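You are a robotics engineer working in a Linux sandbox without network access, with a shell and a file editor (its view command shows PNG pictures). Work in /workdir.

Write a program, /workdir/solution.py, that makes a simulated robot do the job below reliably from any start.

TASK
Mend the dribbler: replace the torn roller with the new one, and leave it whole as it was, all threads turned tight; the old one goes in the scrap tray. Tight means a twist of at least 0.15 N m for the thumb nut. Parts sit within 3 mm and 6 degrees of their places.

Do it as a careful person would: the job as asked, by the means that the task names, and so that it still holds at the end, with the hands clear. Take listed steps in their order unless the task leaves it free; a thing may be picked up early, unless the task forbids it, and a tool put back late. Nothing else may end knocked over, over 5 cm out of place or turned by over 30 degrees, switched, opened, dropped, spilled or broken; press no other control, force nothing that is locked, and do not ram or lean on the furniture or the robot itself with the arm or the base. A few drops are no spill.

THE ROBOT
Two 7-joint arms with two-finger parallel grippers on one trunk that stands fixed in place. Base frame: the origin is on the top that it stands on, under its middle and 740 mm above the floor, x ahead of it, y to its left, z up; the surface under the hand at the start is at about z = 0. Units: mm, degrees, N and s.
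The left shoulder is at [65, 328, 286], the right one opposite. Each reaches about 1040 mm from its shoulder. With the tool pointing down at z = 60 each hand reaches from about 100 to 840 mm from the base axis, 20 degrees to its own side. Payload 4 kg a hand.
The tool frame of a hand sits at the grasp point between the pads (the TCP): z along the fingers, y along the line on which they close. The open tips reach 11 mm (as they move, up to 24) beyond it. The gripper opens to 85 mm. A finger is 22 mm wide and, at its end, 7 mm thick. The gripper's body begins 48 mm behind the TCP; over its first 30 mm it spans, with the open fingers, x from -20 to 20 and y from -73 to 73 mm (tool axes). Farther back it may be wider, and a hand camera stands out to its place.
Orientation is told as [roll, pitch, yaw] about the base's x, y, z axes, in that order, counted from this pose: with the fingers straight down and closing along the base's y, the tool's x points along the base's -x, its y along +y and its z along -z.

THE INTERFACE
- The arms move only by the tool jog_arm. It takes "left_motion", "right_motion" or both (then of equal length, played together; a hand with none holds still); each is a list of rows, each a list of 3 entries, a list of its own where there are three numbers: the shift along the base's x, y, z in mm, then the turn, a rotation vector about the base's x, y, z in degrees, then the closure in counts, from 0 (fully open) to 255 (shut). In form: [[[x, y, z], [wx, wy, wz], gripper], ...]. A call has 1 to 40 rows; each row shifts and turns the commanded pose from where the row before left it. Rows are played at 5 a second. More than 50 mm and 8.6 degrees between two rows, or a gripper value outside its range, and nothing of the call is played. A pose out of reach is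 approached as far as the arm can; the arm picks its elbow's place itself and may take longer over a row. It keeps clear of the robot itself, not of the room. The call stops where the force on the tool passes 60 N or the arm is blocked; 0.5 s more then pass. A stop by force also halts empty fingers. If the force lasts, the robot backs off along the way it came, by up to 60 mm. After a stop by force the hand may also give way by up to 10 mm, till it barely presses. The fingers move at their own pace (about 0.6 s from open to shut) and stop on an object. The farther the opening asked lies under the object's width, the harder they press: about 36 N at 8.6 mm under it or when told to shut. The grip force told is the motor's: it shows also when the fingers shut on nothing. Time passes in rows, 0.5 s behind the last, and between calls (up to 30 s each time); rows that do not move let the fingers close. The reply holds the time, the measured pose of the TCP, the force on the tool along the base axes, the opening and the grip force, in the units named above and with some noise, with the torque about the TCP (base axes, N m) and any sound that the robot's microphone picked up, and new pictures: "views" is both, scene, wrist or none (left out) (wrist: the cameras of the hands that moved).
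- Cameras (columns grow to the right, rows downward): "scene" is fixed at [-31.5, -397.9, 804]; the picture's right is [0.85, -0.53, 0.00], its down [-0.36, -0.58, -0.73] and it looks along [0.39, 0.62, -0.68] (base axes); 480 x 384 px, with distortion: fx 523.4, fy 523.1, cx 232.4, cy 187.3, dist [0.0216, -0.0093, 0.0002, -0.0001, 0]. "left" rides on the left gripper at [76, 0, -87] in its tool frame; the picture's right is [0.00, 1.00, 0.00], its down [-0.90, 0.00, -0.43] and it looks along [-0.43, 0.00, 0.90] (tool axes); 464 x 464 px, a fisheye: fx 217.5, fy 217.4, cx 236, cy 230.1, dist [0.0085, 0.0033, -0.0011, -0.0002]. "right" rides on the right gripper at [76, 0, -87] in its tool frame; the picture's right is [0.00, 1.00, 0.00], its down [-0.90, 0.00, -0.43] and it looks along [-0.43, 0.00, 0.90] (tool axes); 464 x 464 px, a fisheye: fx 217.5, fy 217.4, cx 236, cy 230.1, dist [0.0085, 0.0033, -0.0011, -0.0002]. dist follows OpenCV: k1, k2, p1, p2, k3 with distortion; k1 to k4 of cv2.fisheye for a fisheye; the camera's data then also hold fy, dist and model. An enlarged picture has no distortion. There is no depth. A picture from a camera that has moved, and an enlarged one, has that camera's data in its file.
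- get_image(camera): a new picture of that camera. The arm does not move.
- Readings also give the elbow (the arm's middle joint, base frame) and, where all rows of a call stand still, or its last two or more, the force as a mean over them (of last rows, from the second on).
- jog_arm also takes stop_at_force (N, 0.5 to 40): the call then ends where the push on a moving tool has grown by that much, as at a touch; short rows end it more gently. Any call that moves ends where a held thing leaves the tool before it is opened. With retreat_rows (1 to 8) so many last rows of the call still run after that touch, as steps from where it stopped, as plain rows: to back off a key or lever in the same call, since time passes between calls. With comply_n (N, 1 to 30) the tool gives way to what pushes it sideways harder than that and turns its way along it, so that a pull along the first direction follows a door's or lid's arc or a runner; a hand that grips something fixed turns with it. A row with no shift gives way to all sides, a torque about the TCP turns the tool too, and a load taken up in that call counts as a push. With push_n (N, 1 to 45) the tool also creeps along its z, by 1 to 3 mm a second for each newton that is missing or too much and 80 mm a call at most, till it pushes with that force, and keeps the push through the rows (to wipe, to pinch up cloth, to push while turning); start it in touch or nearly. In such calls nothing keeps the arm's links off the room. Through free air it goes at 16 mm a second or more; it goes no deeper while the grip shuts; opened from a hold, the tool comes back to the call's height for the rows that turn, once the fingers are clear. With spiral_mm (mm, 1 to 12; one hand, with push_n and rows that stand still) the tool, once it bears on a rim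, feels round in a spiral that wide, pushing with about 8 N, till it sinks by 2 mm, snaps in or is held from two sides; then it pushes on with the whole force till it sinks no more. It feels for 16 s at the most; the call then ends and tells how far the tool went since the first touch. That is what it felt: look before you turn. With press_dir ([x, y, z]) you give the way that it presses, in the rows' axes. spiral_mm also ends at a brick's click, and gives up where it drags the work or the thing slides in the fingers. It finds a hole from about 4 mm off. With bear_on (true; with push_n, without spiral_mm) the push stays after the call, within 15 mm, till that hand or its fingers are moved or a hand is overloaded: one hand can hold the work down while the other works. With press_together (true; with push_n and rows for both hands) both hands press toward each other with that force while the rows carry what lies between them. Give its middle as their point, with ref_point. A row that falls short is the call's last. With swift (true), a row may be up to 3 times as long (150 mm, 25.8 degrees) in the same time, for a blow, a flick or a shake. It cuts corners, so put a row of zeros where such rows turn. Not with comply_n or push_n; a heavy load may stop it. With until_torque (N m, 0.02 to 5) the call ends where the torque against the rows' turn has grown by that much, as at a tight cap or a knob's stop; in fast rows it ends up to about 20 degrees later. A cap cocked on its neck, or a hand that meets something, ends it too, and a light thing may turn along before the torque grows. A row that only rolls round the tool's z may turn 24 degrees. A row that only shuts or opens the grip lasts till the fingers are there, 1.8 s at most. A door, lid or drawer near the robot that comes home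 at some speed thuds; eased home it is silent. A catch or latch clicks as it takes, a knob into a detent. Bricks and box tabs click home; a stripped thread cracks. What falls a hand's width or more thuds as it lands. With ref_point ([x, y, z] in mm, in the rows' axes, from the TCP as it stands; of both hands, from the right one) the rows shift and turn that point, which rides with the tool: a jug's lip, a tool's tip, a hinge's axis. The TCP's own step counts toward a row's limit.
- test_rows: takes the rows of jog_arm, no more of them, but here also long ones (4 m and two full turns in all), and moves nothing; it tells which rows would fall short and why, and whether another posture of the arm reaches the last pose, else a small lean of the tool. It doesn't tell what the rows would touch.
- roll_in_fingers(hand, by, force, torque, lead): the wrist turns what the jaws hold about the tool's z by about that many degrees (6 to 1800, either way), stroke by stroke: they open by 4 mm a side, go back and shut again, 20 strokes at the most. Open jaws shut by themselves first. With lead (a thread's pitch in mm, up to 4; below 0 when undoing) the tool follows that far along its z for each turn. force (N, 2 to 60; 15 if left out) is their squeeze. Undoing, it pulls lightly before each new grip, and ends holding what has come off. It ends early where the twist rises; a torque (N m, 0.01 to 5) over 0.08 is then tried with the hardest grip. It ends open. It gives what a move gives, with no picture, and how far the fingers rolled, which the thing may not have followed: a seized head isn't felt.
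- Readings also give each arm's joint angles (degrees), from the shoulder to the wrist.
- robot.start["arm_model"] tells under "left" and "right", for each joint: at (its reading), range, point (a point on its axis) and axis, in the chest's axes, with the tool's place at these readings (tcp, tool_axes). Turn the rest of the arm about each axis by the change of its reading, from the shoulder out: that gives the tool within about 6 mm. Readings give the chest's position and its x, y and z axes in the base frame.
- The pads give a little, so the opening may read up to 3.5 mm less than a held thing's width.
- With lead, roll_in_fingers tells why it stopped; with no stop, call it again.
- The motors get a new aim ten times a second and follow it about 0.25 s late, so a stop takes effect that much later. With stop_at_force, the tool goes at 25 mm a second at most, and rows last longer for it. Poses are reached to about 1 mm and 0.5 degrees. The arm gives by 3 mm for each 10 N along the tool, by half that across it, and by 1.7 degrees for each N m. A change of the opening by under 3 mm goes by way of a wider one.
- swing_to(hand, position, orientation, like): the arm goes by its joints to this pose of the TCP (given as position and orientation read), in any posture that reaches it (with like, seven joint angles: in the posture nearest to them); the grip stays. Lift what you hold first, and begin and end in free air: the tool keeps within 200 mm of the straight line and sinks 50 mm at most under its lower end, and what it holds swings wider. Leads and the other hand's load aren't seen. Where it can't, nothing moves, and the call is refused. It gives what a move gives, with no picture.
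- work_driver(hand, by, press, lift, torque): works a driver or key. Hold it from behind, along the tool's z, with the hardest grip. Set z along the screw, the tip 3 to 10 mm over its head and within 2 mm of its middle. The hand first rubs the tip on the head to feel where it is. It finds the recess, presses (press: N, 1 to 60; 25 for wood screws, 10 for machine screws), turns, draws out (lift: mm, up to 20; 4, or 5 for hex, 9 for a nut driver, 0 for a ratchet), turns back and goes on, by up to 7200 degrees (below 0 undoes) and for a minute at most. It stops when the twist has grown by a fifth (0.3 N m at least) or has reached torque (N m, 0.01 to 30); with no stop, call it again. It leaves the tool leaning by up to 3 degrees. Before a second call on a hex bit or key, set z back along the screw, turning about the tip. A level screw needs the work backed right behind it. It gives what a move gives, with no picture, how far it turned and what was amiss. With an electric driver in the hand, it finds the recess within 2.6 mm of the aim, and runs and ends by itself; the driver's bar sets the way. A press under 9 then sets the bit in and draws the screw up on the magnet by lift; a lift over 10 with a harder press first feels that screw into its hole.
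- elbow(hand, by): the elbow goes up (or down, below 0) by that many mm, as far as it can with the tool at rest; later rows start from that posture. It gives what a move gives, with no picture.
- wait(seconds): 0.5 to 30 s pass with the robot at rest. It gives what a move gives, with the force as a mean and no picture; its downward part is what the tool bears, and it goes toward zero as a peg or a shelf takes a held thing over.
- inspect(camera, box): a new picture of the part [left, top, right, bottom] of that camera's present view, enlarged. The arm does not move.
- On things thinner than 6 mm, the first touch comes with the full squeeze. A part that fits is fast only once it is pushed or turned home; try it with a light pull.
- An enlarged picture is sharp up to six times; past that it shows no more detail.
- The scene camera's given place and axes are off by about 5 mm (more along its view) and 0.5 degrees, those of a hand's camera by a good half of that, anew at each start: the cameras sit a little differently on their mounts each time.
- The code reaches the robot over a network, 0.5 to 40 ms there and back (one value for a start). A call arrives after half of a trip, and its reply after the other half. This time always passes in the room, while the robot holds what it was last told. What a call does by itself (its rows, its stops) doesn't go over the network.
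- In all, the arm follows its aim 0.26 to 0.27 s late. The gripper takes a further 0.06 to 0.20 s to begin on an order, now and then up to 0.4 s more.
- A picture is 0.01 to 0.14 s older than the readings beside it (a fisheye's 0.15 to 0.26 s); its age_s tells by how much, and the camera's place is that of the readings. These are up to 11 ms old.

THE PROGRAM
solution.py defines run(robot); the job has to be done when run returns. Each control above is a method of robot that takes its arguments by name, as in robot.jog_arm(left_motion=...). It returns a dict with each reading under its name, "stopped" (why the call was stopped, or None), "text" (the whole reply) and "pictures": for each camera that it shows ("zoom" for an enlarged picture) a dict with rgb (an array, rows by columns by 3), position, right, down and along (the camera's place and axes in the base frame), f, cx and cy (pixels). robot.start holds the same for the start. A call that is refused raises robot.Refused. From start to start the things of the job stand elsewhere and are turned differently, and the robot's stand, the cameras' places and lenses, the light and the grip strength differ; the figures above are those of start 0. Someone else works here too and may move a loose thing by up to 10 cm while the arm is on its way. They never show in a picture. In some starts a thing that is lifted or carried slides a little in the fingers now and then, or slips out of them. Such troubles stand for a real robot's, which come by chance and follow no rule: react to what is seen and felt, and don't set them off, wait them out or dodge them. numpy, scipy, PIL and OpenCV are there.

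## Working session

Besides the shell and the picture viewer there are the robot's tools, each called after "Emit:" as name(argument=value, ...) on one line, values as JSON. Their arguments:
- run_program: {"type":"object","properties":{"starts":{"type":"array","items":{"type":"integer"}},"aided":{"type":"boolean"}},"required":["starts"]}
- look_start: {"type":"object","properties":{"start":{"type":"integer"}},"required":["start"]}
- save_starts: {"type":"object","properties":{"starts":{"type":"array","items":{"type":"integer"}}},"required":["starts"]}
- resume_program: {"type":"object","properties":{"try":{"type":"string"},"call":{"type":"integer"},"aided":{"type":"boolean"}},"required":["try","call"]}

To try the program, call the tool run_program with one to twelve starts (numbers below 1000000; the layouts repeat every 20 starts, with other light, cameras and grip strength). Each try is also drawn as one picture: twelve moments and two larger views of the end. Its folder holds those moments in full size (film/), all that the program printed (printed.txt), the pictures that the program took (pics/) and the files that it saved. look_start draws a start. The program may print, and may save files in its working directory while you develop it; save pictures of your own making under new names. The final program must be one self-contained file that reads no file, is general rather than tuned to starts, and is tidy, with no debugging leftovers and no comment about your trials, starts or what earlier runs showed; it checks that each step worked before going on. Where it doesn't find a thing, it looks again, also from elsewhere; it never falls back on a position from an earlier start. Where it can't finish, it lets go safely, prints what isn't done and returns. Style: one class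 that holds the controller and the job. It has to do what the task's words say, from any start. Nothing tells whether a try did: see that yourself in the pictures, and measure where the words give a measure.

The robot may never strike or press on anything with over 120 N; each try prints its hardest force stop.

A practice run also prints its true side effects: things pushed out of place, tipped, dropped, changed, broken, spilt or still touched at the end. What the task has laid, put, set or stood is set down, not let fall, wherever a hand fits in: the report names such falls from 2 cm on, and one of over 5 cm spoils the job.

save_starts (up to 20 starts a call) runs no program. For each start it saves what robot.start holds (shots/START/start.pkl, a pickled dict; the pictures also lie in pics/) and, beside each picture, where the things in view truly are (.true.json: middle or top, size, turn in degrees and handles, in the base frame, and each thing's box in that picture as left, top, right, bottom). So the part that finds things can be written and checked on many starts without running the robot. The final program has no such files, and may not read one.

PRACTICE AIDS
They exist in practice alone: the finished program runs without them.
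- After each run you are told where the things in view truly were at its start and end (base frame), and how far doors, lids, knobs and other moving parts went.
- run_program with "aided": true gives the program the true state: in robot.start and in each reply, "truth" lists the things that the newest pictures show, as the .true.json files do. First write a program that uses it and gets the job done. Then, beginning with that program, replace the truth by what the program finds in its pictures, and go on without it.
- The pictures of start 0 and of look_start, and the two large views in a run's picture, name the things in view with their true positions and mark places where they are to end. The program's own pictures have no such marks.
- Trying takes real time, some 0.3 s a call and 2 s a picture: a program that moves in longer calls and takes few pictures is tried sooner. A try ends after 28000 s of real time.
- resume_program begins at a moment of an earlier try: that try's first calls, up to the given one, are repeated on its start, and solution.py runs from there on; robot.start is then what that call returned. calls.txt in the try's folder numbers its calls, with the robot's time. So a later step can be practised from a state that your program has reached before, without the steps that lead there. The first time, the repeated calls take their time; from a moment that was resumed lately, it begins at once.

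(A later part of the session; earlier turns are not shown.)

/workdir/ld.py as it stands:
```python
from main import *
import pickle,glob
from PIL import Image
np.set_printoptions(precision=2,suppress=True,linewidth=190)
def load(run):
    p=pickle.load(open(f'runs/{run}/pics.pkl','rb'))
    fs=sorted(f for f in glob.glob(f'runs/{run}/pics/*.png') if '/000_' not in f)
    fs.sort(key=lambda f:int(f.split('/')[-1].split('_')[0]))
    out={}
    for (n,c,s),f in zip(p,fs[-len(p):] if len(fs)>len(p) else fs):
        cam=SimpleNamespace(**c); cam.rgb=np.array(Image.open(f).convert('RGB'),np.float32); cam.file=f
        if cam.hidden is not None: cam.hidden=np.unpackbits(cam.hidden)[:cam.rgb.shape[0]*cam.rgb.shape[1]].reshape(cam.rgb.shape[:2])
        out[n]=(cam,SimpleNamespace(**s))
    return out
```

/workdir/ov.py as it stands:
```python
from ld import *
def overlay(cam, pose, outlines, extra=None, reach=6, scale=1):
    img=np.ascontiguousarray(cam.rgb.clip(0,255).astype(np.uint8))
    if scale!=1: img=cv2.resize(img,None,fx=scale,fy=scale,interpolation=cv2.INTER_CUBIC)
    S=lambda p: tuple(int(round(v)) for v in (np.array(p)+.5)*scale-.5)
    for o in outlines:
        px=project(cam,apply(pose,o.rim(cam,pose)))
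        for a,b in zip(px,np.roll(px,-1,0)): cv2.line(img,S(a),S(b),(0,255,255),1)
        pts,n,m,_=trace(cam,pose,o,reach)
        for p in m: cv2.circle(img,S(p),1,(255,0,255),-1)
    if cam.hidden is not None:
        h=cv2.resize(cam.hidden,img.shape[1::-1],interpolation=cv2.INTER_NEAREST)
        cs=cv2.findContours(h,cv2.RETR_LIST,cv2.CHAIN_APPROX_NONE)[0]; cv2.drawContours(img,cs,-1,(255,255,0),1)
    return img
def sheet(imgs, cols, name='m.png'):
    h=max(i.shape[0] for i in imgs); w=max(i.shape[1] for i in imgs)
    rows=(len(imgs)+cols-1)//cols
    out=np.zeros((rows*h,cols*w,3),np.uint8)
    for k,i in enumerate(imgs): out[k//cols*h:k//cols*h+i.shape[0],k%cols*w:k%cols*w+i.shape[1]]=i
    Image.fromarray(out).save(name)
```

```bash
cd /workdir && cat > t27.py <<'EOF'
from ov import *
import sys
D=load(sys.argv[1]); ns=[int(a) for a in sys.argv[2:]]
ims=[]
for n in ns:
    k=min(D,key=lambda k:abs(k-n)); im=np.ascontiguousarray(D[k][0].rgb.astype(np.uint8)); cv2.putText(im,str(k),(5,20),0,.7,(255,255,255),2); ims.append(im)
sheet(ims,4)
EOF
python3 t27.py 019_start16 64 68 71 75 81 85 88 91
```

```text
(no output)
```

View /workdir/m.png

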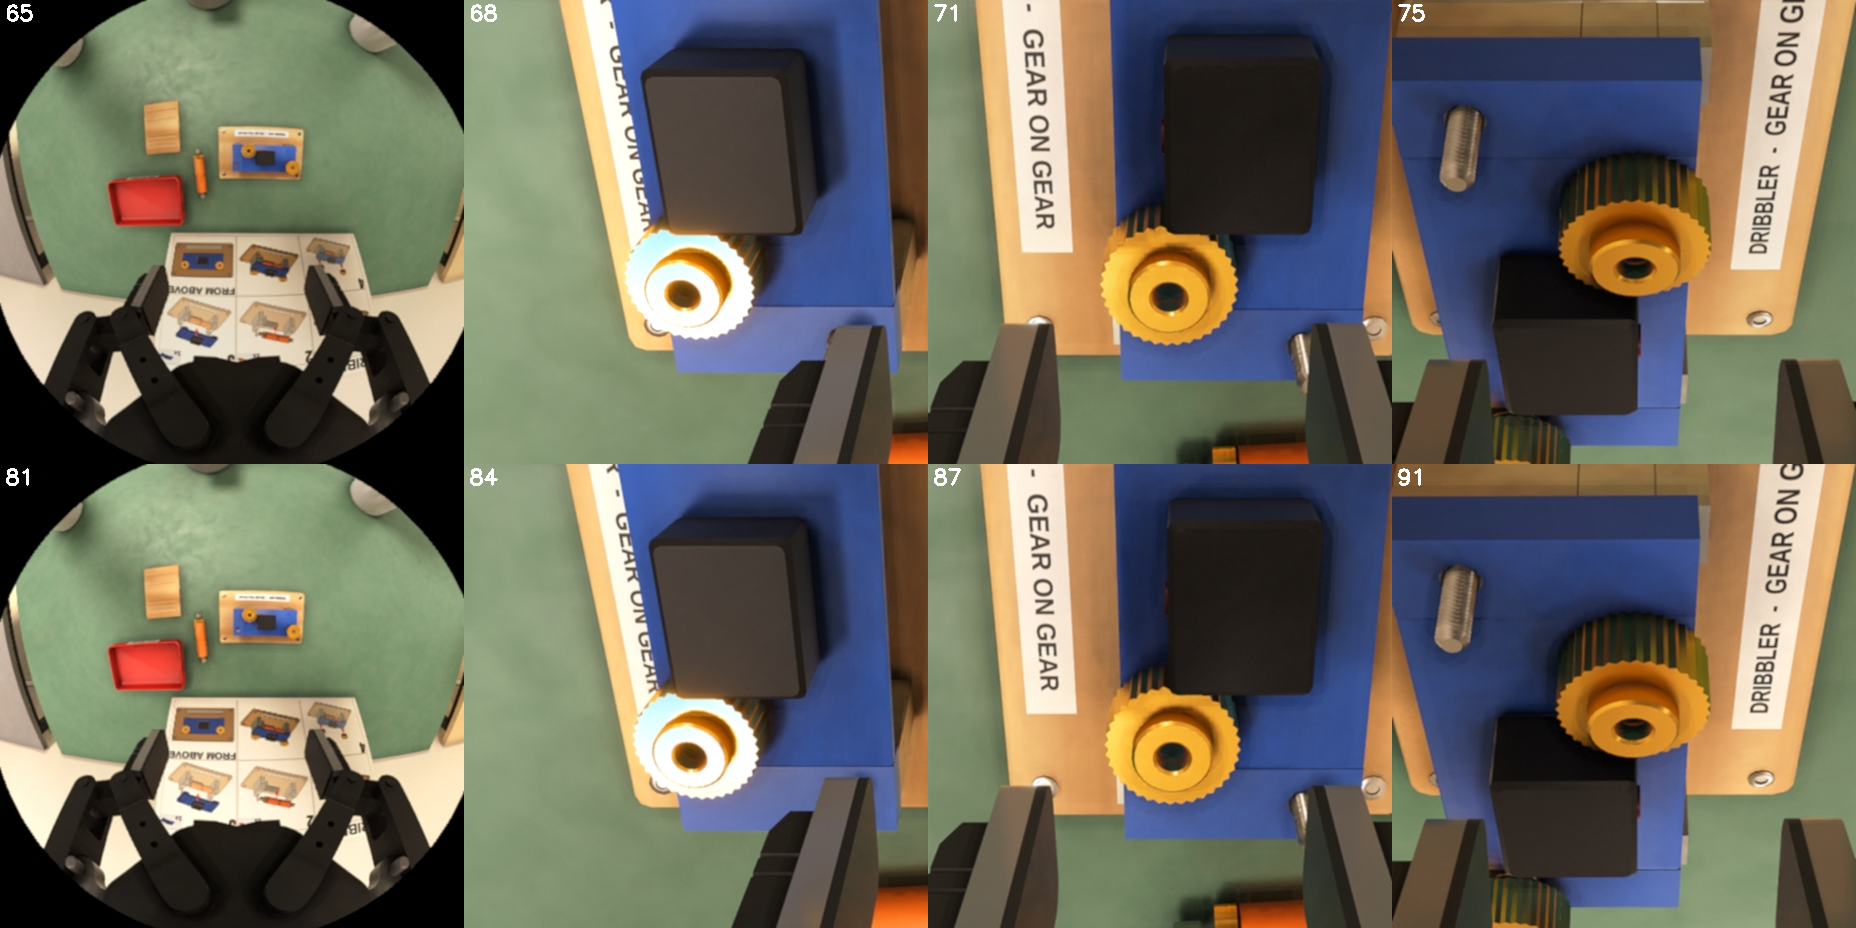

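```bash
cd /workdir && awk '/#129 /,/#158 /' runs/019_start5/log.txt | cut -c1-150 | grep -v "change_to\|^ *#.*r  \[" | head -60; echo; awk '/#149 /,/#208 /' runs/019_start6/log.txt | cut -c1-150 | grep -v "change_to\|^ *#.*r  \[\|survey\|find" | head -80
```

```text
 !! Trying again: the bridge slipped out of the fingers.
 > find bridge [360.15  99.89   0.  ] [0.   0.   0.02]
  > survey 40 -50 0
   #132 get_image {'camera': 'right'}
  > spot_part . bridge [360.15  99.89   0.  ] [0.   0.   0.02]
   = [285.27 117.34   0.  ] [   0.      0.   -178.64]
  = [285.27 117.34   0.  ] [   0.      0.   -178.64]
 > pick_up bridge [285.27 117.34   0.  ] [   0.      0.   -178.64]
  > plan_grasp bridge [285.27 117.34   0.  ] [   0.      0.   -178.64] None
   = [285.27 117.34  35.  ] [0.   0.   1.36] 46
  > locate bridge . [285.27 117.34 115.  ] [0.   0.   1.36]
   #135 inspect {'camera': 'right', 'box': [210, 146, 383, 319]}
   #138 inspect {'camera': 'right', 'box': [125, 139, 321, 335]}
      fit [ 2.53 -3.94 13.9  -0.38  4.4   0.24] 0.78
      fit [-4.93 -4.07 14.87 -0.2   5.1   0.33] 0.78
      fit [10.04 -3.73 12.8  -0.22  3.63  0.3 ] 0.78
      fit [ 0.53 -1.62  1.04 -0.19  5.21  0.34] 0.78
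      fit [-7.09 -1.8   2.36 -0.31  6.1   0.29] 0.78
      fit [ 7.96 -1.48  0.17 -0.32  4.54  0.27] 0.79
      fit [ -1.76   0.94 -13.64  -0.44   6.11   0.22] 0.78
      fit [ -9.91   0.8  -11.16  -0.31   7.71   0.31] 0.77
      fit [  5.28   1.15 -13.74  -0.26   6.06   0.31] 0.77
      fit [  0.29   3.74 -24.75   1.44 -52.03   0.3 ] 0.86
      fit [ -6.7    3.58 -24.75   1.45 -52.03   0.31] 0.86
      fit [  1.59   3.67 -25.31  -0.61   8.71   0.15] 0.78
   = [290.36 113.6   21.25] [  -0.08   52.05 -178.34]
      TRUTH bearing bridge [291.0, 114.0, 16.0] -88.0 130
  > plan_grasp bridge [290.36 113.6   21.25] [  -0.08   52.05 -178.34] None
   = [262.77 112.75  42.78] [  0.08 -52.05   1.66] 46
  #142 inspect {'camera': 'right', 'box': [144, 140, 326, 322]}
     fit [-11.47   1.25  -0.    -0.    -0.   -13.3 ] 0.3
 !! Trying again: the bridge has moved.
 > find bridge [360.15  99.89   0.  ] [0.   0.   0.02]
  > survey 40 -50 0
   #145 get_image {'camera': 'right'}
  > spot_part . bridge [360.15  99.89   0.  ] [0.   0.   0.02]
   = [284.48 117.44   0.  ] [   0.      0.   -178.73]
  = [284.48 117.44   0.  ] [   0.      0.   -178.73]
 > pick_up bridge [284.48 117.44   0.  ] [   0.      0.   -178.73]
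  > plan_grasp bridge [284.48 117.44   0.  ] [   0.      0.   -178.73] None
   = [284.48 117.44  35.  ] [0.   0.   1.27] 46
  > locate bridge . [284.48 117.44 115.  ] [0.   0.   1.27]
   #147 310 0r {'hand': 'right', 'by': 300} [283.9, 63.8, 131.2] [0.1, 0.2, 1.4] F [0.8, 0.5, 0.8] M [0.02, 0.02, 0.03] w 46.3 j7 119.6 ez 646 
      >> right hand out of reach, approached as far as the arm can: row 1
   #149 inspect {'camera': 'right', 'box': [206, 144, 381, 318]}
   #152 inspect {'camera': 'right', 'box': [125, 139, 323, 336]}
      fit [ 3.38 -4.19 14.08 -1.18  4.2  -0.01] 0.77
      fit [-4.25 -4.29 15.46 -0.96  5.1   0.08] 0.77
      fit [10.94 -4.04 12.93 -1.14  3.32 -0.01] 0.77
      fit [ 1.02 -1.95  2.13 -1.12  5.54 -0.01] 0.77
      fit [-6.5  -2.07  3.22 -1.04  6.33  0.06] 0.77
      fit [ 8.73 -1.85  0.6  -1.24  4.54 -0.04] 0.77
      fit [ -1.48   0.56 -11.99  -1.21   6.84  -0.05] 0.77
      fit [ -9.38   0.44 -10.06  -1.22   8.05  -0.04] 0.77
      fit [  6.15   0.68 -13.33  -1.29   5.9   -0.08] 0.77
      fit [  1.34   3.39 -24.78   1.71 -52.11   0.39] 0.86
      fit [ -5.65   3.24 -24.78   1.71 -52.11   0.39] 0.85
      fit [  2.33   3.23 -24.6   -1.39   8.92  -0.15] 0.77
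   = [290.46 113.62  21.22] [  -0.5    52.13 -178.56]
      TRUTH bearing bridge [291.0, 114.0, 16.0] -88.0 130

 !! Trying again: the torn roller slipped out of the fingers.
 > scrap_torn_roller
   #152 get_image {'camera': 'right'}
  > take torn roller [349.07  99.98  40.  ] [  0.     0.   -90.02] [349.07  99.98  57.  ] [  0.     0.   -90.02]
   #154 333 12r {'stop_at_force': 4} [348.4, 100.7, 56.4] [-0.2, -0.2, -90.1] F [1.2, -0.2, 0.0] M [0.02, 0.01, 0.01] w 32.3 j7 31.6 ez 587 
  > fetch torn roller [360.07  99.98   0.  ] [ 0.    0.   -0.02]
     #160 get_image {'camera': 'right'}
    > spot_part . torn roller [360.07  99.98   0.  ] [ 0.    0.   -0.02]
     = [419.11 -63.66   9.  ] [ 0.    0.   71.57]
    = [419.11 -63.66   9.  ] [ 0.    0.   71.57]
   > plan_grasp torn roller [419.11 -63.66   9.  ] [ 0.    0.   71.57] None
    = [423.81 -40.98  28.31] [   8.      0.   -108.43] 26
   > pick_up torn roller [419.11 -63.66   9.  ] [ 0.    0.   71.57] None
    > plan_grasp torn roller [419.11 -63.66   9.  ] [ 0.    0.   71.57] None
     = [423.81 -40.98  28.31] [   8.      0.   -108.43] 26
    > locate torn roller . [423.81 -40.98 108.31] [   8.      0.   -108.43]
     #163 inspect {'camera': 'right', 'box': [201, 165, 362, 327]}
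     #166 inspect {'camera': 'right', 'box': [125, 167, 292, 334]}
        fit [-5.28 14.97 35.69 20.68  2.31 22.61] 0.4
        fit [ -3.06  22.15  35.92  18.53 -14.51  19.4 ] 0.31
        fit [-5.48  4.43 28.55 18.26 -3.9  13.83] 0.33
        fit [-0.12 10.45  8.7  11.91  5.27 -0.39] 0.48
        fit [-1.83 11.01 21.61 21.01  3.36 22.46] 0.41
        fit [ 0.46 23.66 25.91 29.14  8.65 21.34] 0.41
        fit [-4.31  5.66 23.3  21.57  2.61 23.64] 0.33
        fit [-0.24 10.79  9.23 12.49 -3.48 -4.32] 0.46
        fit [ 3.42 10.95  6.22 25.53 -7.85 14.95] 0.33
        fit [ 5.61 16.85  5.65 25.14 -6.26 15.35] 0.33
        fit [ -0.3    8.78  12.92  28.36 -15.89  15.51] 0.46
        fit [-0.08  2.39  2.4   2.59 -0.25 -0.34] 0.46
        fit [  5.7   10.11  -3.89  27.81 -14.05  16.2 ] 0.44
        fit [ 7.99 14.14 -6.23 29.23 10.18 22.37] 0.39
        fit [  3.57  -3.29  -8.48  19.18 -13.78  20.22] 0.41
        fit [-0.04  2.74  2.53  2.86  2.63  1.63] 0.47
        fit [  9.35  -1.15 -23.84  18.73 -14.64  17.7 ] 0.35
        fit [ 12.28   7.48 -23.95  25.3    3.27  17.87] 0.35
        fit [  7.33 -14.57 -19.2    0.64  -0.06  20.12] 0.26
        fit [-1.02  7.93  8.47  8.03 -4.5   0.32] 0.48
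 !! Trying again: the torn roller is not where it was.
 > scrap_torn_roller
   #168 get_image {'camera': 'right'}
  > take torn roller [349.07  99.98  40.  ] [  0.     0.   -90.02] [349.07  99.98  57.  ] [  0.     0.   -90.02]
   #170 364 12r {'stop_at_force': 4} [349.3, 100.4, 56.7] [0.1, 0.2, -90.0] F [0.1, 0.3, -0.5] M [0.02, 0.02, 0.01] w 32.4 j7 30.5 ez 587 
  > fetch torn roller [360.07  99.98   0.  ] [ 0.    0.   -0.02]
     #176 get_image {'camera': 'right'}
    > spot_part . torn roller [360.07  99.98   0.  ] [ 0.    0.   -0.02]
     = [419.77 -63.82   9.  ] [ 0.    0.   70.02]
    = [419.77 -63.82   9.  ] [ 0.    0.   70.02]
   > plan_grasp torn roller [419.77 -63.82   9.  ] [ 0.    0.   70.02] None
    = [425.08 -41.27  28.31] [   8.      0.   -109.98] 26
   > pick_up torn roller [419.77 -63.82   9.  ] [ 0.    0.   70.02] None
    > plan_grasp torn roller [419.77 -63.82   9.  ] [ 0.    0.   70.02] None
     = [425.08 -41.27  28.31] [   8.      0.   -109.98] 26
    > locate torn roller . [425.08 -41.27 108.31] [   8.      0.   -109.98]
     #179 inspect {'camera': 'right', 'box': [198, 166, 360, 327]}
     #182 inspect {'camera': 'right', 'box': [126, 167, 294, 334]}
        fit [-4.35 11.06 27.56 17.82 -4.38 16.7 ] 0.3
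        fit [-1.44 16.21 25.68 17.59 -5.11 15.77] 0.33
        fit [ -1.92   3.08  11.17 -12.12   6.64   5.99] 0.16
        fit [-2.39 15.44 18.22 13.25 -1.05  4.37] 0.46
        fit [-2.84 12.77 23.74 20.58 -4.84 24.11] 0.44
        fit [ 1.07 21.72 20.54 25.38 -6.25 17.69] 0.32
        fit [ -4.99  -2.29  19.    25.87 -22.75  16.53] 0.64
        fit [-0.1   4.    3.12  3.7   0.55 -0.53] 0.6
        fit [ 2.16 11.18  6.31 24.59 -9.55 16.66] 0.35
        fit [ 4.65 17.86  6.12 25.34 -6.21 17.29] 0.34
        fit [ -1.64   8.03  11.74  26.84 -16.83  17.74] 0.43
        fit [-0.    3.8   4.03  3.95  1.1  -0.07] 0.44
        fit [  4.64   4.31  -7.89  18.99 -16.1   21.94] 0.41
        fit [  6.94  17.74  -3.19  27.49 -19.17  16.74] 0.44
        fit [  2.41  -1.72  -6.92  19.35 -15.72  21.73] 0.39
        fit [-0.    3.07  3.23  3.07  1.11 -0.01] 0.45
        fit [  8.23  -5.71 -19.38   4.54  -0.94  19.85] 0.25
        fit [ 11.21   5.09 -26.19  18.22 -12.73  16.97] 0.36
        fit [  6.14  -7.71 -25.44  21.29   1.79  20.83] 0.32
        fit [-1.04  9.92 10.21 11.37  2.89  3.57] 0.43
     = [413.78 -51.61  45.11] [ -0.   -32.99  91.21]
        TRUTH torn roller [414.0, -66.0, 35.0] -89.0 46
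    > plan_grasp torn roller [413.78 -51.61  45.11] [ -0.   -32.99  91.21] None
     = [413.98 -60.87  59.37] [ -0.   -32.99  91.21] 32
```

```bash
cd /workdir && cat > t27.py <<'EOF'
from ov import *
import sys
ims=[]
for a in sys.argv[1:]:
    if '_' in a: D=load(a); continue
    n=int(a)
    k=min(D,key=lambda k:abs(k-n)); im=np.ascontiguousarray(D[k][0].rgb.astype(np.uint8)); cv2.putText(im,str(k),(5,20),0,.7,(255,255,255),2); ims.append(cv2.resize(im,(380,380),interpolation=cv2.INTER_AREA))
sheet(ims,4)
EOF
python3 t27.py 019_start5 132 135 138 142 019_start6 160 163 166 186 019_start14 155 163 165 167
```

```text
(no output)
```

View /workdir/m.png

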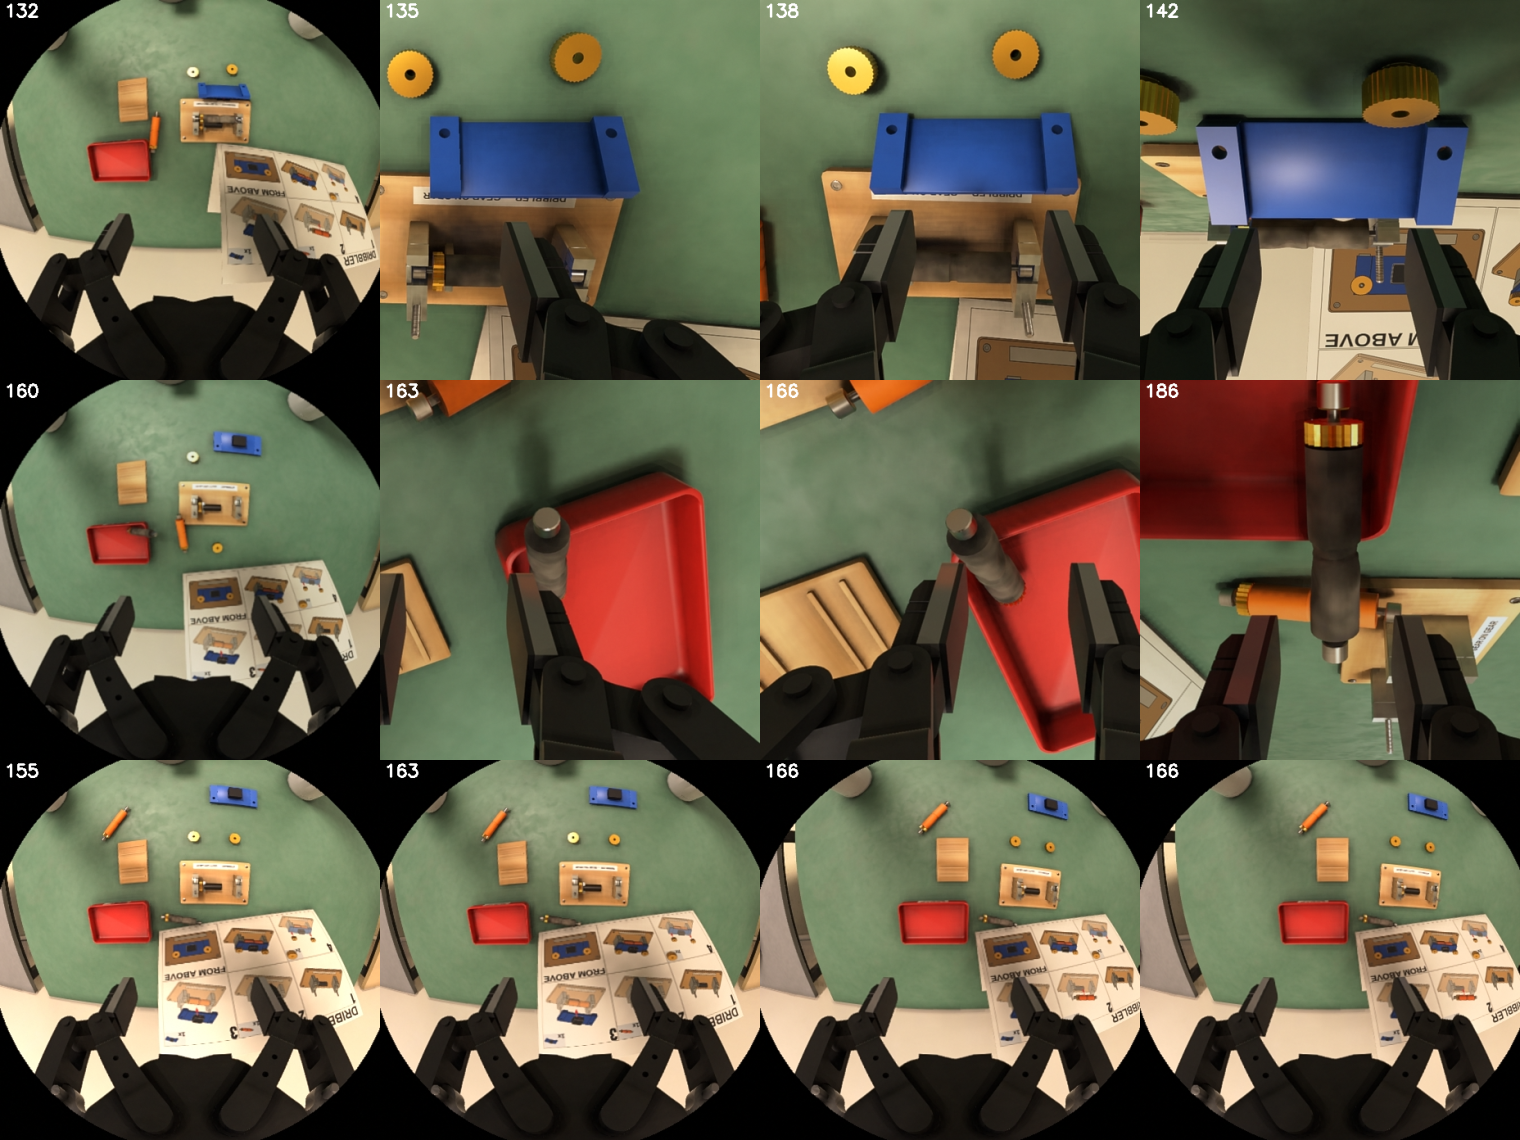

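```bash
cd /workdir && for f in runs/*/log.txt; do grep -n -B3 "left the tool" $f | grep -v "^--" | awk -v f=$f '{l[NR%4]=$0} /left the tool/{ if (l[(NR+3)%4] !~ /INJECTED/) {print f; print "    " substr(l[(NR+1)%4],1,130); print "    " substr(l[(NR+2)%4],1,130); print "    " substr(l[(NR+3)%4],1,130); print "    " substr($0,1,190)} }'; done | sed 's/  */ /g' | head -150
```

```text
runs/015_start5/log.txt
 423- #258 452 1r [240.1, 48.8, 27.9] [0.1, 0.0, 1.6] F [-0.14, -0.03, 0.48] M [0.03, 0.0, -0.05] w 23.6 j7 100.7 ez 611 
 424- #259 454 6r {'stop_at_force': 15} [240.8, 50.0, 52.4] [0.1, 0.0, 1.5] F [-0.2, -0.9, -0.7] M [-0.01, -0.01, -0.02] w 23.6
 425- #260 456 4r [240.4, 50.7, 117.0] [0.1, 0.0, 1.5] F [0.2, 0.8, 0.1] M [0.02, 0.0, 0.0] w 23.6 j7 103.9 ez 649 
 426: #261 458 6r [372.2, 50.7, 118.2] [0.0, 0.1, -11.9] F [-0.8, -0.1, 0.1] M [0.0, 0.01, 0.04] w 0.1 j7 107.9 ez 618 stopped in row 6 (right hand): the held thing left the tool; the comm
runs/015_start8/log.txt
 170- !! Trying again: the bridge slipped out of the fingers.
 171- > fetch bridge None
 172- > survey 40 -50 0
 173: #130 285 2r [359.2, 97.8, 105.7] [0.3, -0.9, -0.1] F [-0.4, -0.6, 0.8] M [0.01, -0.01, -0.04] w 0.0 j7 116.5 ez 604 stopped in row 1 (right hand): the held thing left the tool; the c
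runs/015_start9/log.txt
 68- > free_place
 69- = [240. 30. 27.5] [ 0. 0. -8.61]
 70- #58 132 3r [371.3, 55.3, 119.1] [0.1, -0.2, -8.6] F [0.1, 0.3, -0.2] M [0.01, -0.02, -0.06] w 23.1 j7 78.3 ez 531 
 71: #59 134 6r [238.5, 30.0, 119.1] [0.1, -0.4, -8.6] F [0.4, -0.1, -0.5] M [0.02, -0.01, 0.0] w 0.1 j7 58.8 ez 576 stopped in row 6 (right hand): the held thing left the tool; the command
runs/017_start0/log.txt
 111- > free_place
 112- = [523.97 -19.72 21.35] [ -0.36 60. 120. ]
 113- > carry [523.97 -19.72 21.35] [ -0.36 60. 120. ]
 114: #89 189 14r [524.4, -17.1, 60.8] [0.3, 59.9, 120.4] F [0.4, -0.4, -0.4] M [-0.03, -0.02, -0.01] w 0.0 j7 -108.6 ez 345 stopped in row 14 (right hand): the held thing left the tool; th
runs/017_start5/log.txt
 70- > free_place
 71- = [250. 50. 27.5] [ 0. 0. -8.72]
 72- > carry [250. 50. 27.5] [ 0. 0. -8.72]
 73: #60 134 12r [248.8, 48.6, 64.0] [0.1, 0.1, -8.7] F [1.1, 0.9, 0.1] M [0.0, 0.0, 0.0] w 0.0 j7 56.6 ez 541 stopped in row 12 (right hand): the held thing left the tool; the commanded po
runs/019_start16/log.txt
 76- > free_place
 77- = [460. 50. 27.5] [ 0. 0. -8.74]
 78- > carry [460. 50. 27.5] [ 0. 0. -8.74]
 79: #61 137 10r [419.0, 50.5, 100.7] [0.0, 0.3, -9.0] F [0.2, -0.3, -0.5] M [0.05, 0.05, 0.01] w 0.2 j7 84.5 ez 508 stopped in row 8 (right hand): the held thing left the tool; the comman
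runs/019_start19/log.txt
 428- > fetch bridge [359.99 99.93 46. ] [ 0. 0. -0.11] [359.99 99.93 46. ] [ 0. 0. -0.11]
 429- > find bridge [359.99 99.93 46. ] [ 0. 0. -0.11]
 430- > survey 40 -50 0
 431: #240 478 4r [149.7, 121.5, 61.0] [-0.3, 0.6, 179.7] F [-0.2, -0.1, -0.2] M [-0.02, -0.02, -0.04] w 0.0 j7 -71.3 ez 615 stopped in row 1 (right hand): the held thing left the tool; 
```

```bash
cd /workdir && awk '/#264 /,/#316 /' runs/019_start15/log.txt | cut -c1-200 | grep -v "change_to\| fit \[" | sed 's/  */ /g'
```

```text
 #264 inspect {'camera': 'right', 'box': [190, 220, 280, 310]}
 held [ 1.29 0.24 30.55] [ -0.16 1.1 170. ] world [460.8 1.04 24.26] [ 0.12 0.91 -170. ]
 TRUTH thumb nut [250.0, 139.0, 7.0] -80.0 0
 TRUTH thumb nut [460.0, 1.0, 31.0] -83.0 0
 > carry [373.05 53.44 90.55] [ 0. 0. -8.59]
 !! INJECTED drop of thumb nut row 5 of 10
 #265 497 9r [399.9, 37.9, 110.6] [0.3, -0.1, -6.3] F [-0.29, -0.28, -0.19] M [-0.01, -0.01, -0.02] w 0.0 j7 116.5 ez 614 
 #266 498 1r [399.9, 37.9, 110.5] [0.3, 0.0, -6.3] F [0.24, 0.01, 0.02] M [0.0, 0.0, -0.03] w 0.0 j7 116.5 ez 614 
 !! Trying again: the thumb nut slipped out of the fingers.
 > screw_on .
 > put_nut_on .
 > fetch thumb nut [371.81 53.87 55. ] [ 0. 0. -0.27] None
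 > find thumb nut [371.81 53.87 55. ] [ 0. 0. -0.27]
 > survey 40 -50 0
 #267 499 2r [399.1, 38.8, 118.8] [0.3, -0.1, -6.3] F [-0.1, -0.5, 0.3] M [0.0, -0.01, -0.01] w 0.0 j7 116.5 ez 616 
 #268 501 6r [401.2, 49.1, 328.5] [-0.3, 0.0, -0.2] F [-0.4, 0.1, 0.5] M [-0.01, -0.01, 0.0] w 84.6 j7 125.1 ez 654 
 #269 get_image {'camera': 'right'}
 > spot_part . thumb nut [371.81 53.87 55. ] [ 0. 0. -0.27]
 = [451.4 28.33 0. ] [ 0. 0. 146.31]
 = [451.4 28.33 0. ] [ 0. 0. 146.31]
 > plan_grasp thumb nut [451.4 28.33 0. ] [ 0. 0. 146.31] None
 = [451.4 28.33 27.5 ] [0. 0. 0.] 36
 > pick_up thumb nut [451.4 28.33 0. ] [ 0. 0. 146.31] None
 > plan_grasp thumb nut [451.4 28.33 0. ] [ 0. 0. 146.31] None
 = [451.4 28.33 27.5 ] [0. 0. 0.] 36
 > locate thumb nut . [451.4 28.33 107.5 ] [0. 0. 0.]
 #270 504 6r [452.3, 82.8, 118.9] [-0.4, -0.1, -0.1] F [0.0, -0.2, -0.3] M [-0.04, -0.01, -0.02] w 36.0 j7 124.0 ez 576 
 #271 505 2r [452.7, 82.8, 119.6] [-0.3, -0.2, -0.2] F [-0.03, -0.03, 0.09] M [0.02, 0.01, 0.01] w 36.0 j7 124.0 ez 577 
 #272 inspect {'camera': 'right', 'box': [125, 173, 215, 263]}
 #273 506 3r [451.9, 30.8, 118.3] [-0.3, -0.2, -0.1] F [-0.7, 0.5, 0.3] M [0.02, 0.0, 0.04] w 36.0 j7 126.5 ez 600 
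 #274 507 2r [451.9, 30.8, 118.2] [-0.3, -0.2, -0.2] F [0.08, 0.1, 0.23] M [0.02, 0.0, 0.0] w 36.0 j7 126.5 ez 600 
 #275 inspect {'camera': 'right', 'box': [192, 174, 282, 264]}
 = [452.51 30.59 16.22] [ -0.01 0.14 150.42]
 TRUTH thumb nut [250.0, 139.0, 7.0] -80.0 0
 TRUTH thumb nut [453.0, 30.0, 7.0] -106.0 180
 > plan_grasp thumb nut [452.51 30.59 16.22] [ -0.01 0.14 150.42] None
 = [455.69 28.76 29.24] [ 0. -25. 150.] 36
 #276 515 28r [481.2, 13.1, 118.1] [-0.2, -25.0, 149.8] F [-0.1, 0.0, -0.5] M [0.01, 0.02, 0.0] w 36.0 j7 -37.5 ez 541 
 #277 516 3r [469.4, 18.2, 66.1] [-0.1, -25.0, 149.9] F [0.5, -0.4, -0.4] M [0.0, 0.03, 0.05] w 36.0 j7 -35.0 ez 523 
 #278 517 2r [469.6, 18.2, 66.5] [-0.1, -24.9, 149.9] F [0.2, -0.22, 0.1] M [0.04, 0.01, 0.0] w 36.0 j7 -35.0 ez 523 
 #279 inspect {'camera': 'right', 'box': [188, 186, 278, 276]}
 !! Trying again: the thumb nut has moved.
 > screw_on .
 > put_nut_on .
 > fetch thumb nut [371.81 53.87 55. ] [ 0. 0. -0.27] None
 > find thumb nut [371.81 53.87 55. ] [ 0. 0. -0.27]
 > survey 40 -50 0
 #280 518 4r [469.7, 19.7, 119.7] [-0.2, -24.9, 149.9] F [-0.2, -0.3, -0.5] M [0.02, 0.02, 0.0] w 36.0 j7 -37.9 ez 544 
 #281 524 28r [401.6, 48.9, 329.3] [0.0, 0.0, -0.1] F [0.2, -0.2, -0.1] M [0.02, -0.01, 0.01] w 85.1 j7 127.5 ez 655 
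 #282 get_image {'camera': 'right'}
 > spot_part . thumb nut [371.81 53.87 55. ] [ 0. 0. -0.27]
 = [451.19 28.46 0. ] [ 0. 0. 180.]
 = [451.19 28.46 0. ] [ 0. 0. 180.]
 > plan_grasp thumb nut [451.19 28.46 0. ] [ 0. 0. 180.] None
 = [451.19 28.46 27.5 ] [0. 0. 0.] 36
 > pick_up thumb nut [451.19 28.46 0. ] [ 0. 0. 180.] None
 > plan_grasp thumb nut [451.19 28.46 0. ] [ 0. 0. 180.] None
 = [451.19 28.46 27.5 ] [0. 0. 0.] 36
 > locate thumb nut . [451.19 28.46 107.5 ] [0. 0. 0.]
 #283 528 6r [450.4, 80.8, 119.2] [-0.2, 0.0, 0.3] F [0.3, 0.1, -0.2] M [0.0, 0.0, 0.01] w 36.5 j7 128.2 ez 585 
 #284 529 2r [450.4, 81.0, 119.4] [-0.1, -0.1, 0.3] F [-0.12, -0.05, -0.12] M [0.0, 0.01, -0.01] w 36.5 j7 128.2 ez 585 
 #285 inspect {'camera': 'right', 'box': [128, 174, 218, 264]}
 #286 530 3r [452.2, 26.1, 117.9] [0.0, -0.1, 0.3] F [-1.0, -0.1, 0.0] M [0.02, 0.01, -0.02] w 36.5 j7 131.5 ez 606 
 #287 531 2r [452.2, 26.0, 117.5] [-0.1, -0.1, 0.3] F [0.03, -0.06, -0.06] M [-0.02, 0.02, 0.01] w 36.5 j7 131.5 ez 604 
 #288 inspect {'camera': 'right', 'box': [199, 173, 289, 263]}
 = [453.06 30.46 15.11] [ 0.58 0.39 -119.25]
 TRUTH thumb nut [250.0, 139.0, 7.0] -80.0 0
 TRUTH thumb nut [453.0, 30.0, 7.0] -106.0 180
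 > plan_grasp thumb nut [453.06 30.46 15.11] [ 0.58 0.39 -119.25] None
 = [456.33 28.64 28.13] [ 0. -25. 150.] 36
 #289 548 28r [481.7, 14.9, 117.1] [-0.1, -24.7, 150.1] F [0.9, 0.0, -1.0] M [-0.01, 0.03, -0.03] w 36.5 j7 -35.1 ez 533 
 #290 550 3r [470.4, 21.5, 67.6] [-0.1, -24.7, 150.2] F [-0.1, 0.5, -0.8] M [0.01, 0.04, -0.01] w 36.5 j7 -32.8 ez 514 
 #291 550 2r [470.5, 21.4, 67.8] [-0.1, -24.7, 150.2] F [0.01, -0.26, 0.23] M [-0.03, -0.01, -0.01] w 36.5 j7 -32.8 ez 512 
 #292 inspect {'camera': 'right', 'box': [192, 183, 282, 273]}
 > take thumb nut [453.06 30.46 15.11] [ 0.58 0.39 -119.25] [456.33 28.64 28.13] [ 0. -25. 150.]
 #293 553 9r {'stop_at_force': 4} [456.4, 29.7, 28.4] [-0.2, -25.2, 150.2] F [-0.8, -0.2, -0.6] M [0.01, 0.0, -0.05] w 36.5 j7 -30.6 ez 497 
 #294 554 1r [457.5, 30.1, 28.6] [-0.2, -25.2, 150.2] F [0.13, 0.11, 0.39] M [0.0, 0.0, -0.02] w 22.9 j7 -30.7 ez 495 
 #295 556 5r {'stop_at_force': 15} [456.0, 29.3, 53.4] [-0.3, -25.2, 150.2] F [0.3, 0.9, -0.6] M [0.01, -0.03, 0.01] w 22.9 j7 -32.0 ez 512 
 > park
 > free_place
 = [448.61 6.46 21.25] [ -0.42 60. 150. ]
 > carry [448.61 6.46 21.25] [ -0.42 60. 150. ]
 #296 562 14r [449.0, 7.4, 73.6] [-0.3, 59.9, 149.9] F [-0.9, 0.8, -0.1] M [-0.02, -0.01, 0.0] w 22.9 j7 -107.7 ez 409 
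 #297 563 2r [448.9, 7.4, 73.4] [-0.3, 59.8, 149.9] F [-0.18, -0.06, -0.47] M [-0.02, 0.04, 0.01] w 22.9 j7 -107.6 ez 409 
 #298 inspect {'camera': 'right', 'box': [191, 271, 284, 364]}
 > lay [448.61 6.46 21.25] [ -0.42 60. 150. ]
 #299 564 3r [448.5, 10.0, 51.5] [-1.2, 55.5, 149.5] F [0.4, -1.1, 28.6] M [1.14, 2.49, 0.15] w 22.9 j7 -106.7 ez 415 
 #300 566 2r [448.8, 10.0, 52.5] [-1.3, 55.8, 149.1] F [1.1, -0.4, 1.0] M [0.02, 0.09, -0.01] w 22.9 j7 -112.7 ez 428 stopped in row 2 (right hand): the force on the tool passed its limit at 71 N
 > free_place
 = [246.71 22.68 21.25] [ -0.42 60. 104.1 ]
 > carry [246.71 22.68 21.25] [ -0.42 60. 104.1 ]
 #301 571 16r [245.8, 21.6, 56.5] [-1.0, 60.1, 103.8] F [-0.1, 0.3, -1.0] M [0.0, 0.03, 0.01] w 22.9 j7 -133.8 ez 374 
 #302 572 2r [246.0, 21.6, 56.5] [-1.0, 60.1, 103.8] F [-0.12, -0.05, -0.25] M [0.05, 0.04, 0.01] w 22.9 j7 -133.8 ez 374 
 #303 inspect {'camera': 'right', 'box': [186, 266, 285, 365]}
 > lay [246.71 22.68 21.25] [ -0.42 60. 104.1 ]
 #304 573 2r [246.5, 21.5, 40.0] [-1.0, 60.1, 103.8] F [0.0, 0.9, -0.6] M [0.04, -0.04, 0.01] w 22.9 j7 -134.5 ez 363 
 #305 576 12r {'stop_at_force': 3.0} [246.8, 23.3, 21.5] [-0.1, 60.3, 104.6] F [0.1, -0.1, 0.5] M [0.01, 0.02, 0.01] w 22.9 j7 -135.1 ez 345 stopped in row 10 (right hand): the force on the tool c
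 #306 576 1r [246.8, 23.3, 21.4] [-0.1, 60.3, 104.6] F [-0.13, -0.1, -0.05] M [0.02, -0.02, 0.01] w 36.3 j7 -135.1 ez 345 
 #307 578 4r [236.2, 61.1, 45.5] [-0.1, 60.3, 104.6] F [-0.2, -0.1, 0.2] M [-0.06, 0.04, -0.03] w 36.3 j7 -131.4 ez 326 
 > fetch thumb nut [371.81 53.87 55. ] [ 0. 0. -0.27] None
 > find thumb nut [371.81 53.87 55. ] [ 0. 0. -0.27]
 > survey 40 -50 0
 #308 580 4r [237.8, 61.9, 95.5] [-0.1, 60.3, 104.6] F [-0.4, 1.0, -0.5] M [0.0, 0.0, 0.0] w 36.3 j7 -128.9 ez 359 
 >> right hand out of reach, approached as far as the arm can: row 3 (row 3: the arm would meet the other arm; short by 26.0 mm and 0.0 degrees)
 #309 581 3r [237.5, 60.1, 118.2] [-0.1, 60.3, 104.6] F [0.3, -0.4, -0.3] M [0.0, 0.0, -0.02] w 36.3 j7 -132.6 ez 389 
 #310 582 34r [238.2, 59.9, 119.0] [0.1, 60.1, 106.0] F [-0.1, 0.2, 1.3] M [0.03, 0.01, 0.0] w 85.2 j7 -131.9 ez 396 
 >> right hand out of reach, approached as far as the arm can: row 1 (row 1: the arm would meet the other arm; short by 7.0 mm and 6.0 degrees)
 #311 586 17r [383.3, 50.8, 308.9] [0.0, 5.2, 9.7] F [0.8, 0.4, -0.2] M [-0.01, -0.03, 0.06] w 85.2 j7 -175.4 ez 505 
 >> right hand out of reach, approached as far as the arm can: row 15 (row 15: joint 6, 7 at its end (1 is at the shoulder); short by 9.0 mm and 4.0 degrees)
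 #312 587 3r [384.4, 49.0, 310.0] [0.3, 4.7, 9.2] F [-0.4, 0.4, -0.3] M [0.02, 0.0, 0.0] w 85.2 j7 -175.4 ez 504 
 >> right hand out of reach, approached as far as the arm can: row 1 (row 1: joint 6, 7 at its end (1 is at the shoulder); short by 12.0 mm and 5.0 degrees)
 !! Trying again: the hand did not get to [400. 50. 330.].
 > screw_on .
 > put_nut_on .
 > fetch thumb nut [371.81 53.87 55. ] [ 0. 0. -0.27] None
 > find thumb nut [371.81 53.87 55. ] [ 0. 0. -0.27]
 > survey 40 -50 0
 #313 595 40r [395.7, 48.3, 330.8] [0.0, 0.4, -32.1] F [-0.2, -0.8, 0.9] M [0.01, 0.01, 0.01] w 85.2 j7 108.2 ez 656 
 #314 597 5r [398.2, 49.3, 332.6] [-0.1, 0.0, -0.3] F [0.3, -0.2, -1.1] M [-0.01, 0.02, -0.02] w 85.2 j7 137.5 ez 659 
 #315 get_image {'camera': 'right'}
 > spot_part . thumb nut [371.81 53.87 55. ] [ 0. 0. -0.27]
 = [247.6 22.6 0. ] [0. 0. 0.]
 = [247.6 22.6 0. ] [0. 0. 0.]
 > plan_grasp thumb nut [247.6 22.6 0. ] [0. 0. 0.] None
 = [247.6 22.6 27.5] [0. 0. 0.] 36
 > pick_up thumb nut [247.6 22.6 0. ] [0. 0. 0.] None
 > plan_grasp thumb nut [247.6 22.6 0. ] [0. 0. 0.] None
 = [247.6 22.6 27.5] [0. 0. 0.] 36
 > locate thumb nut . [247.6 22.6 107.5] [0. 0. 0.]
 #316 600 7r [246.0, 76.9, 121.4] [-0.2, -0.2, 0.0] F [0.0, -0.6, 0.2] M [-0.01, 0.01, -0.05] w 36.4 j7 123.4 ez 645 
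```

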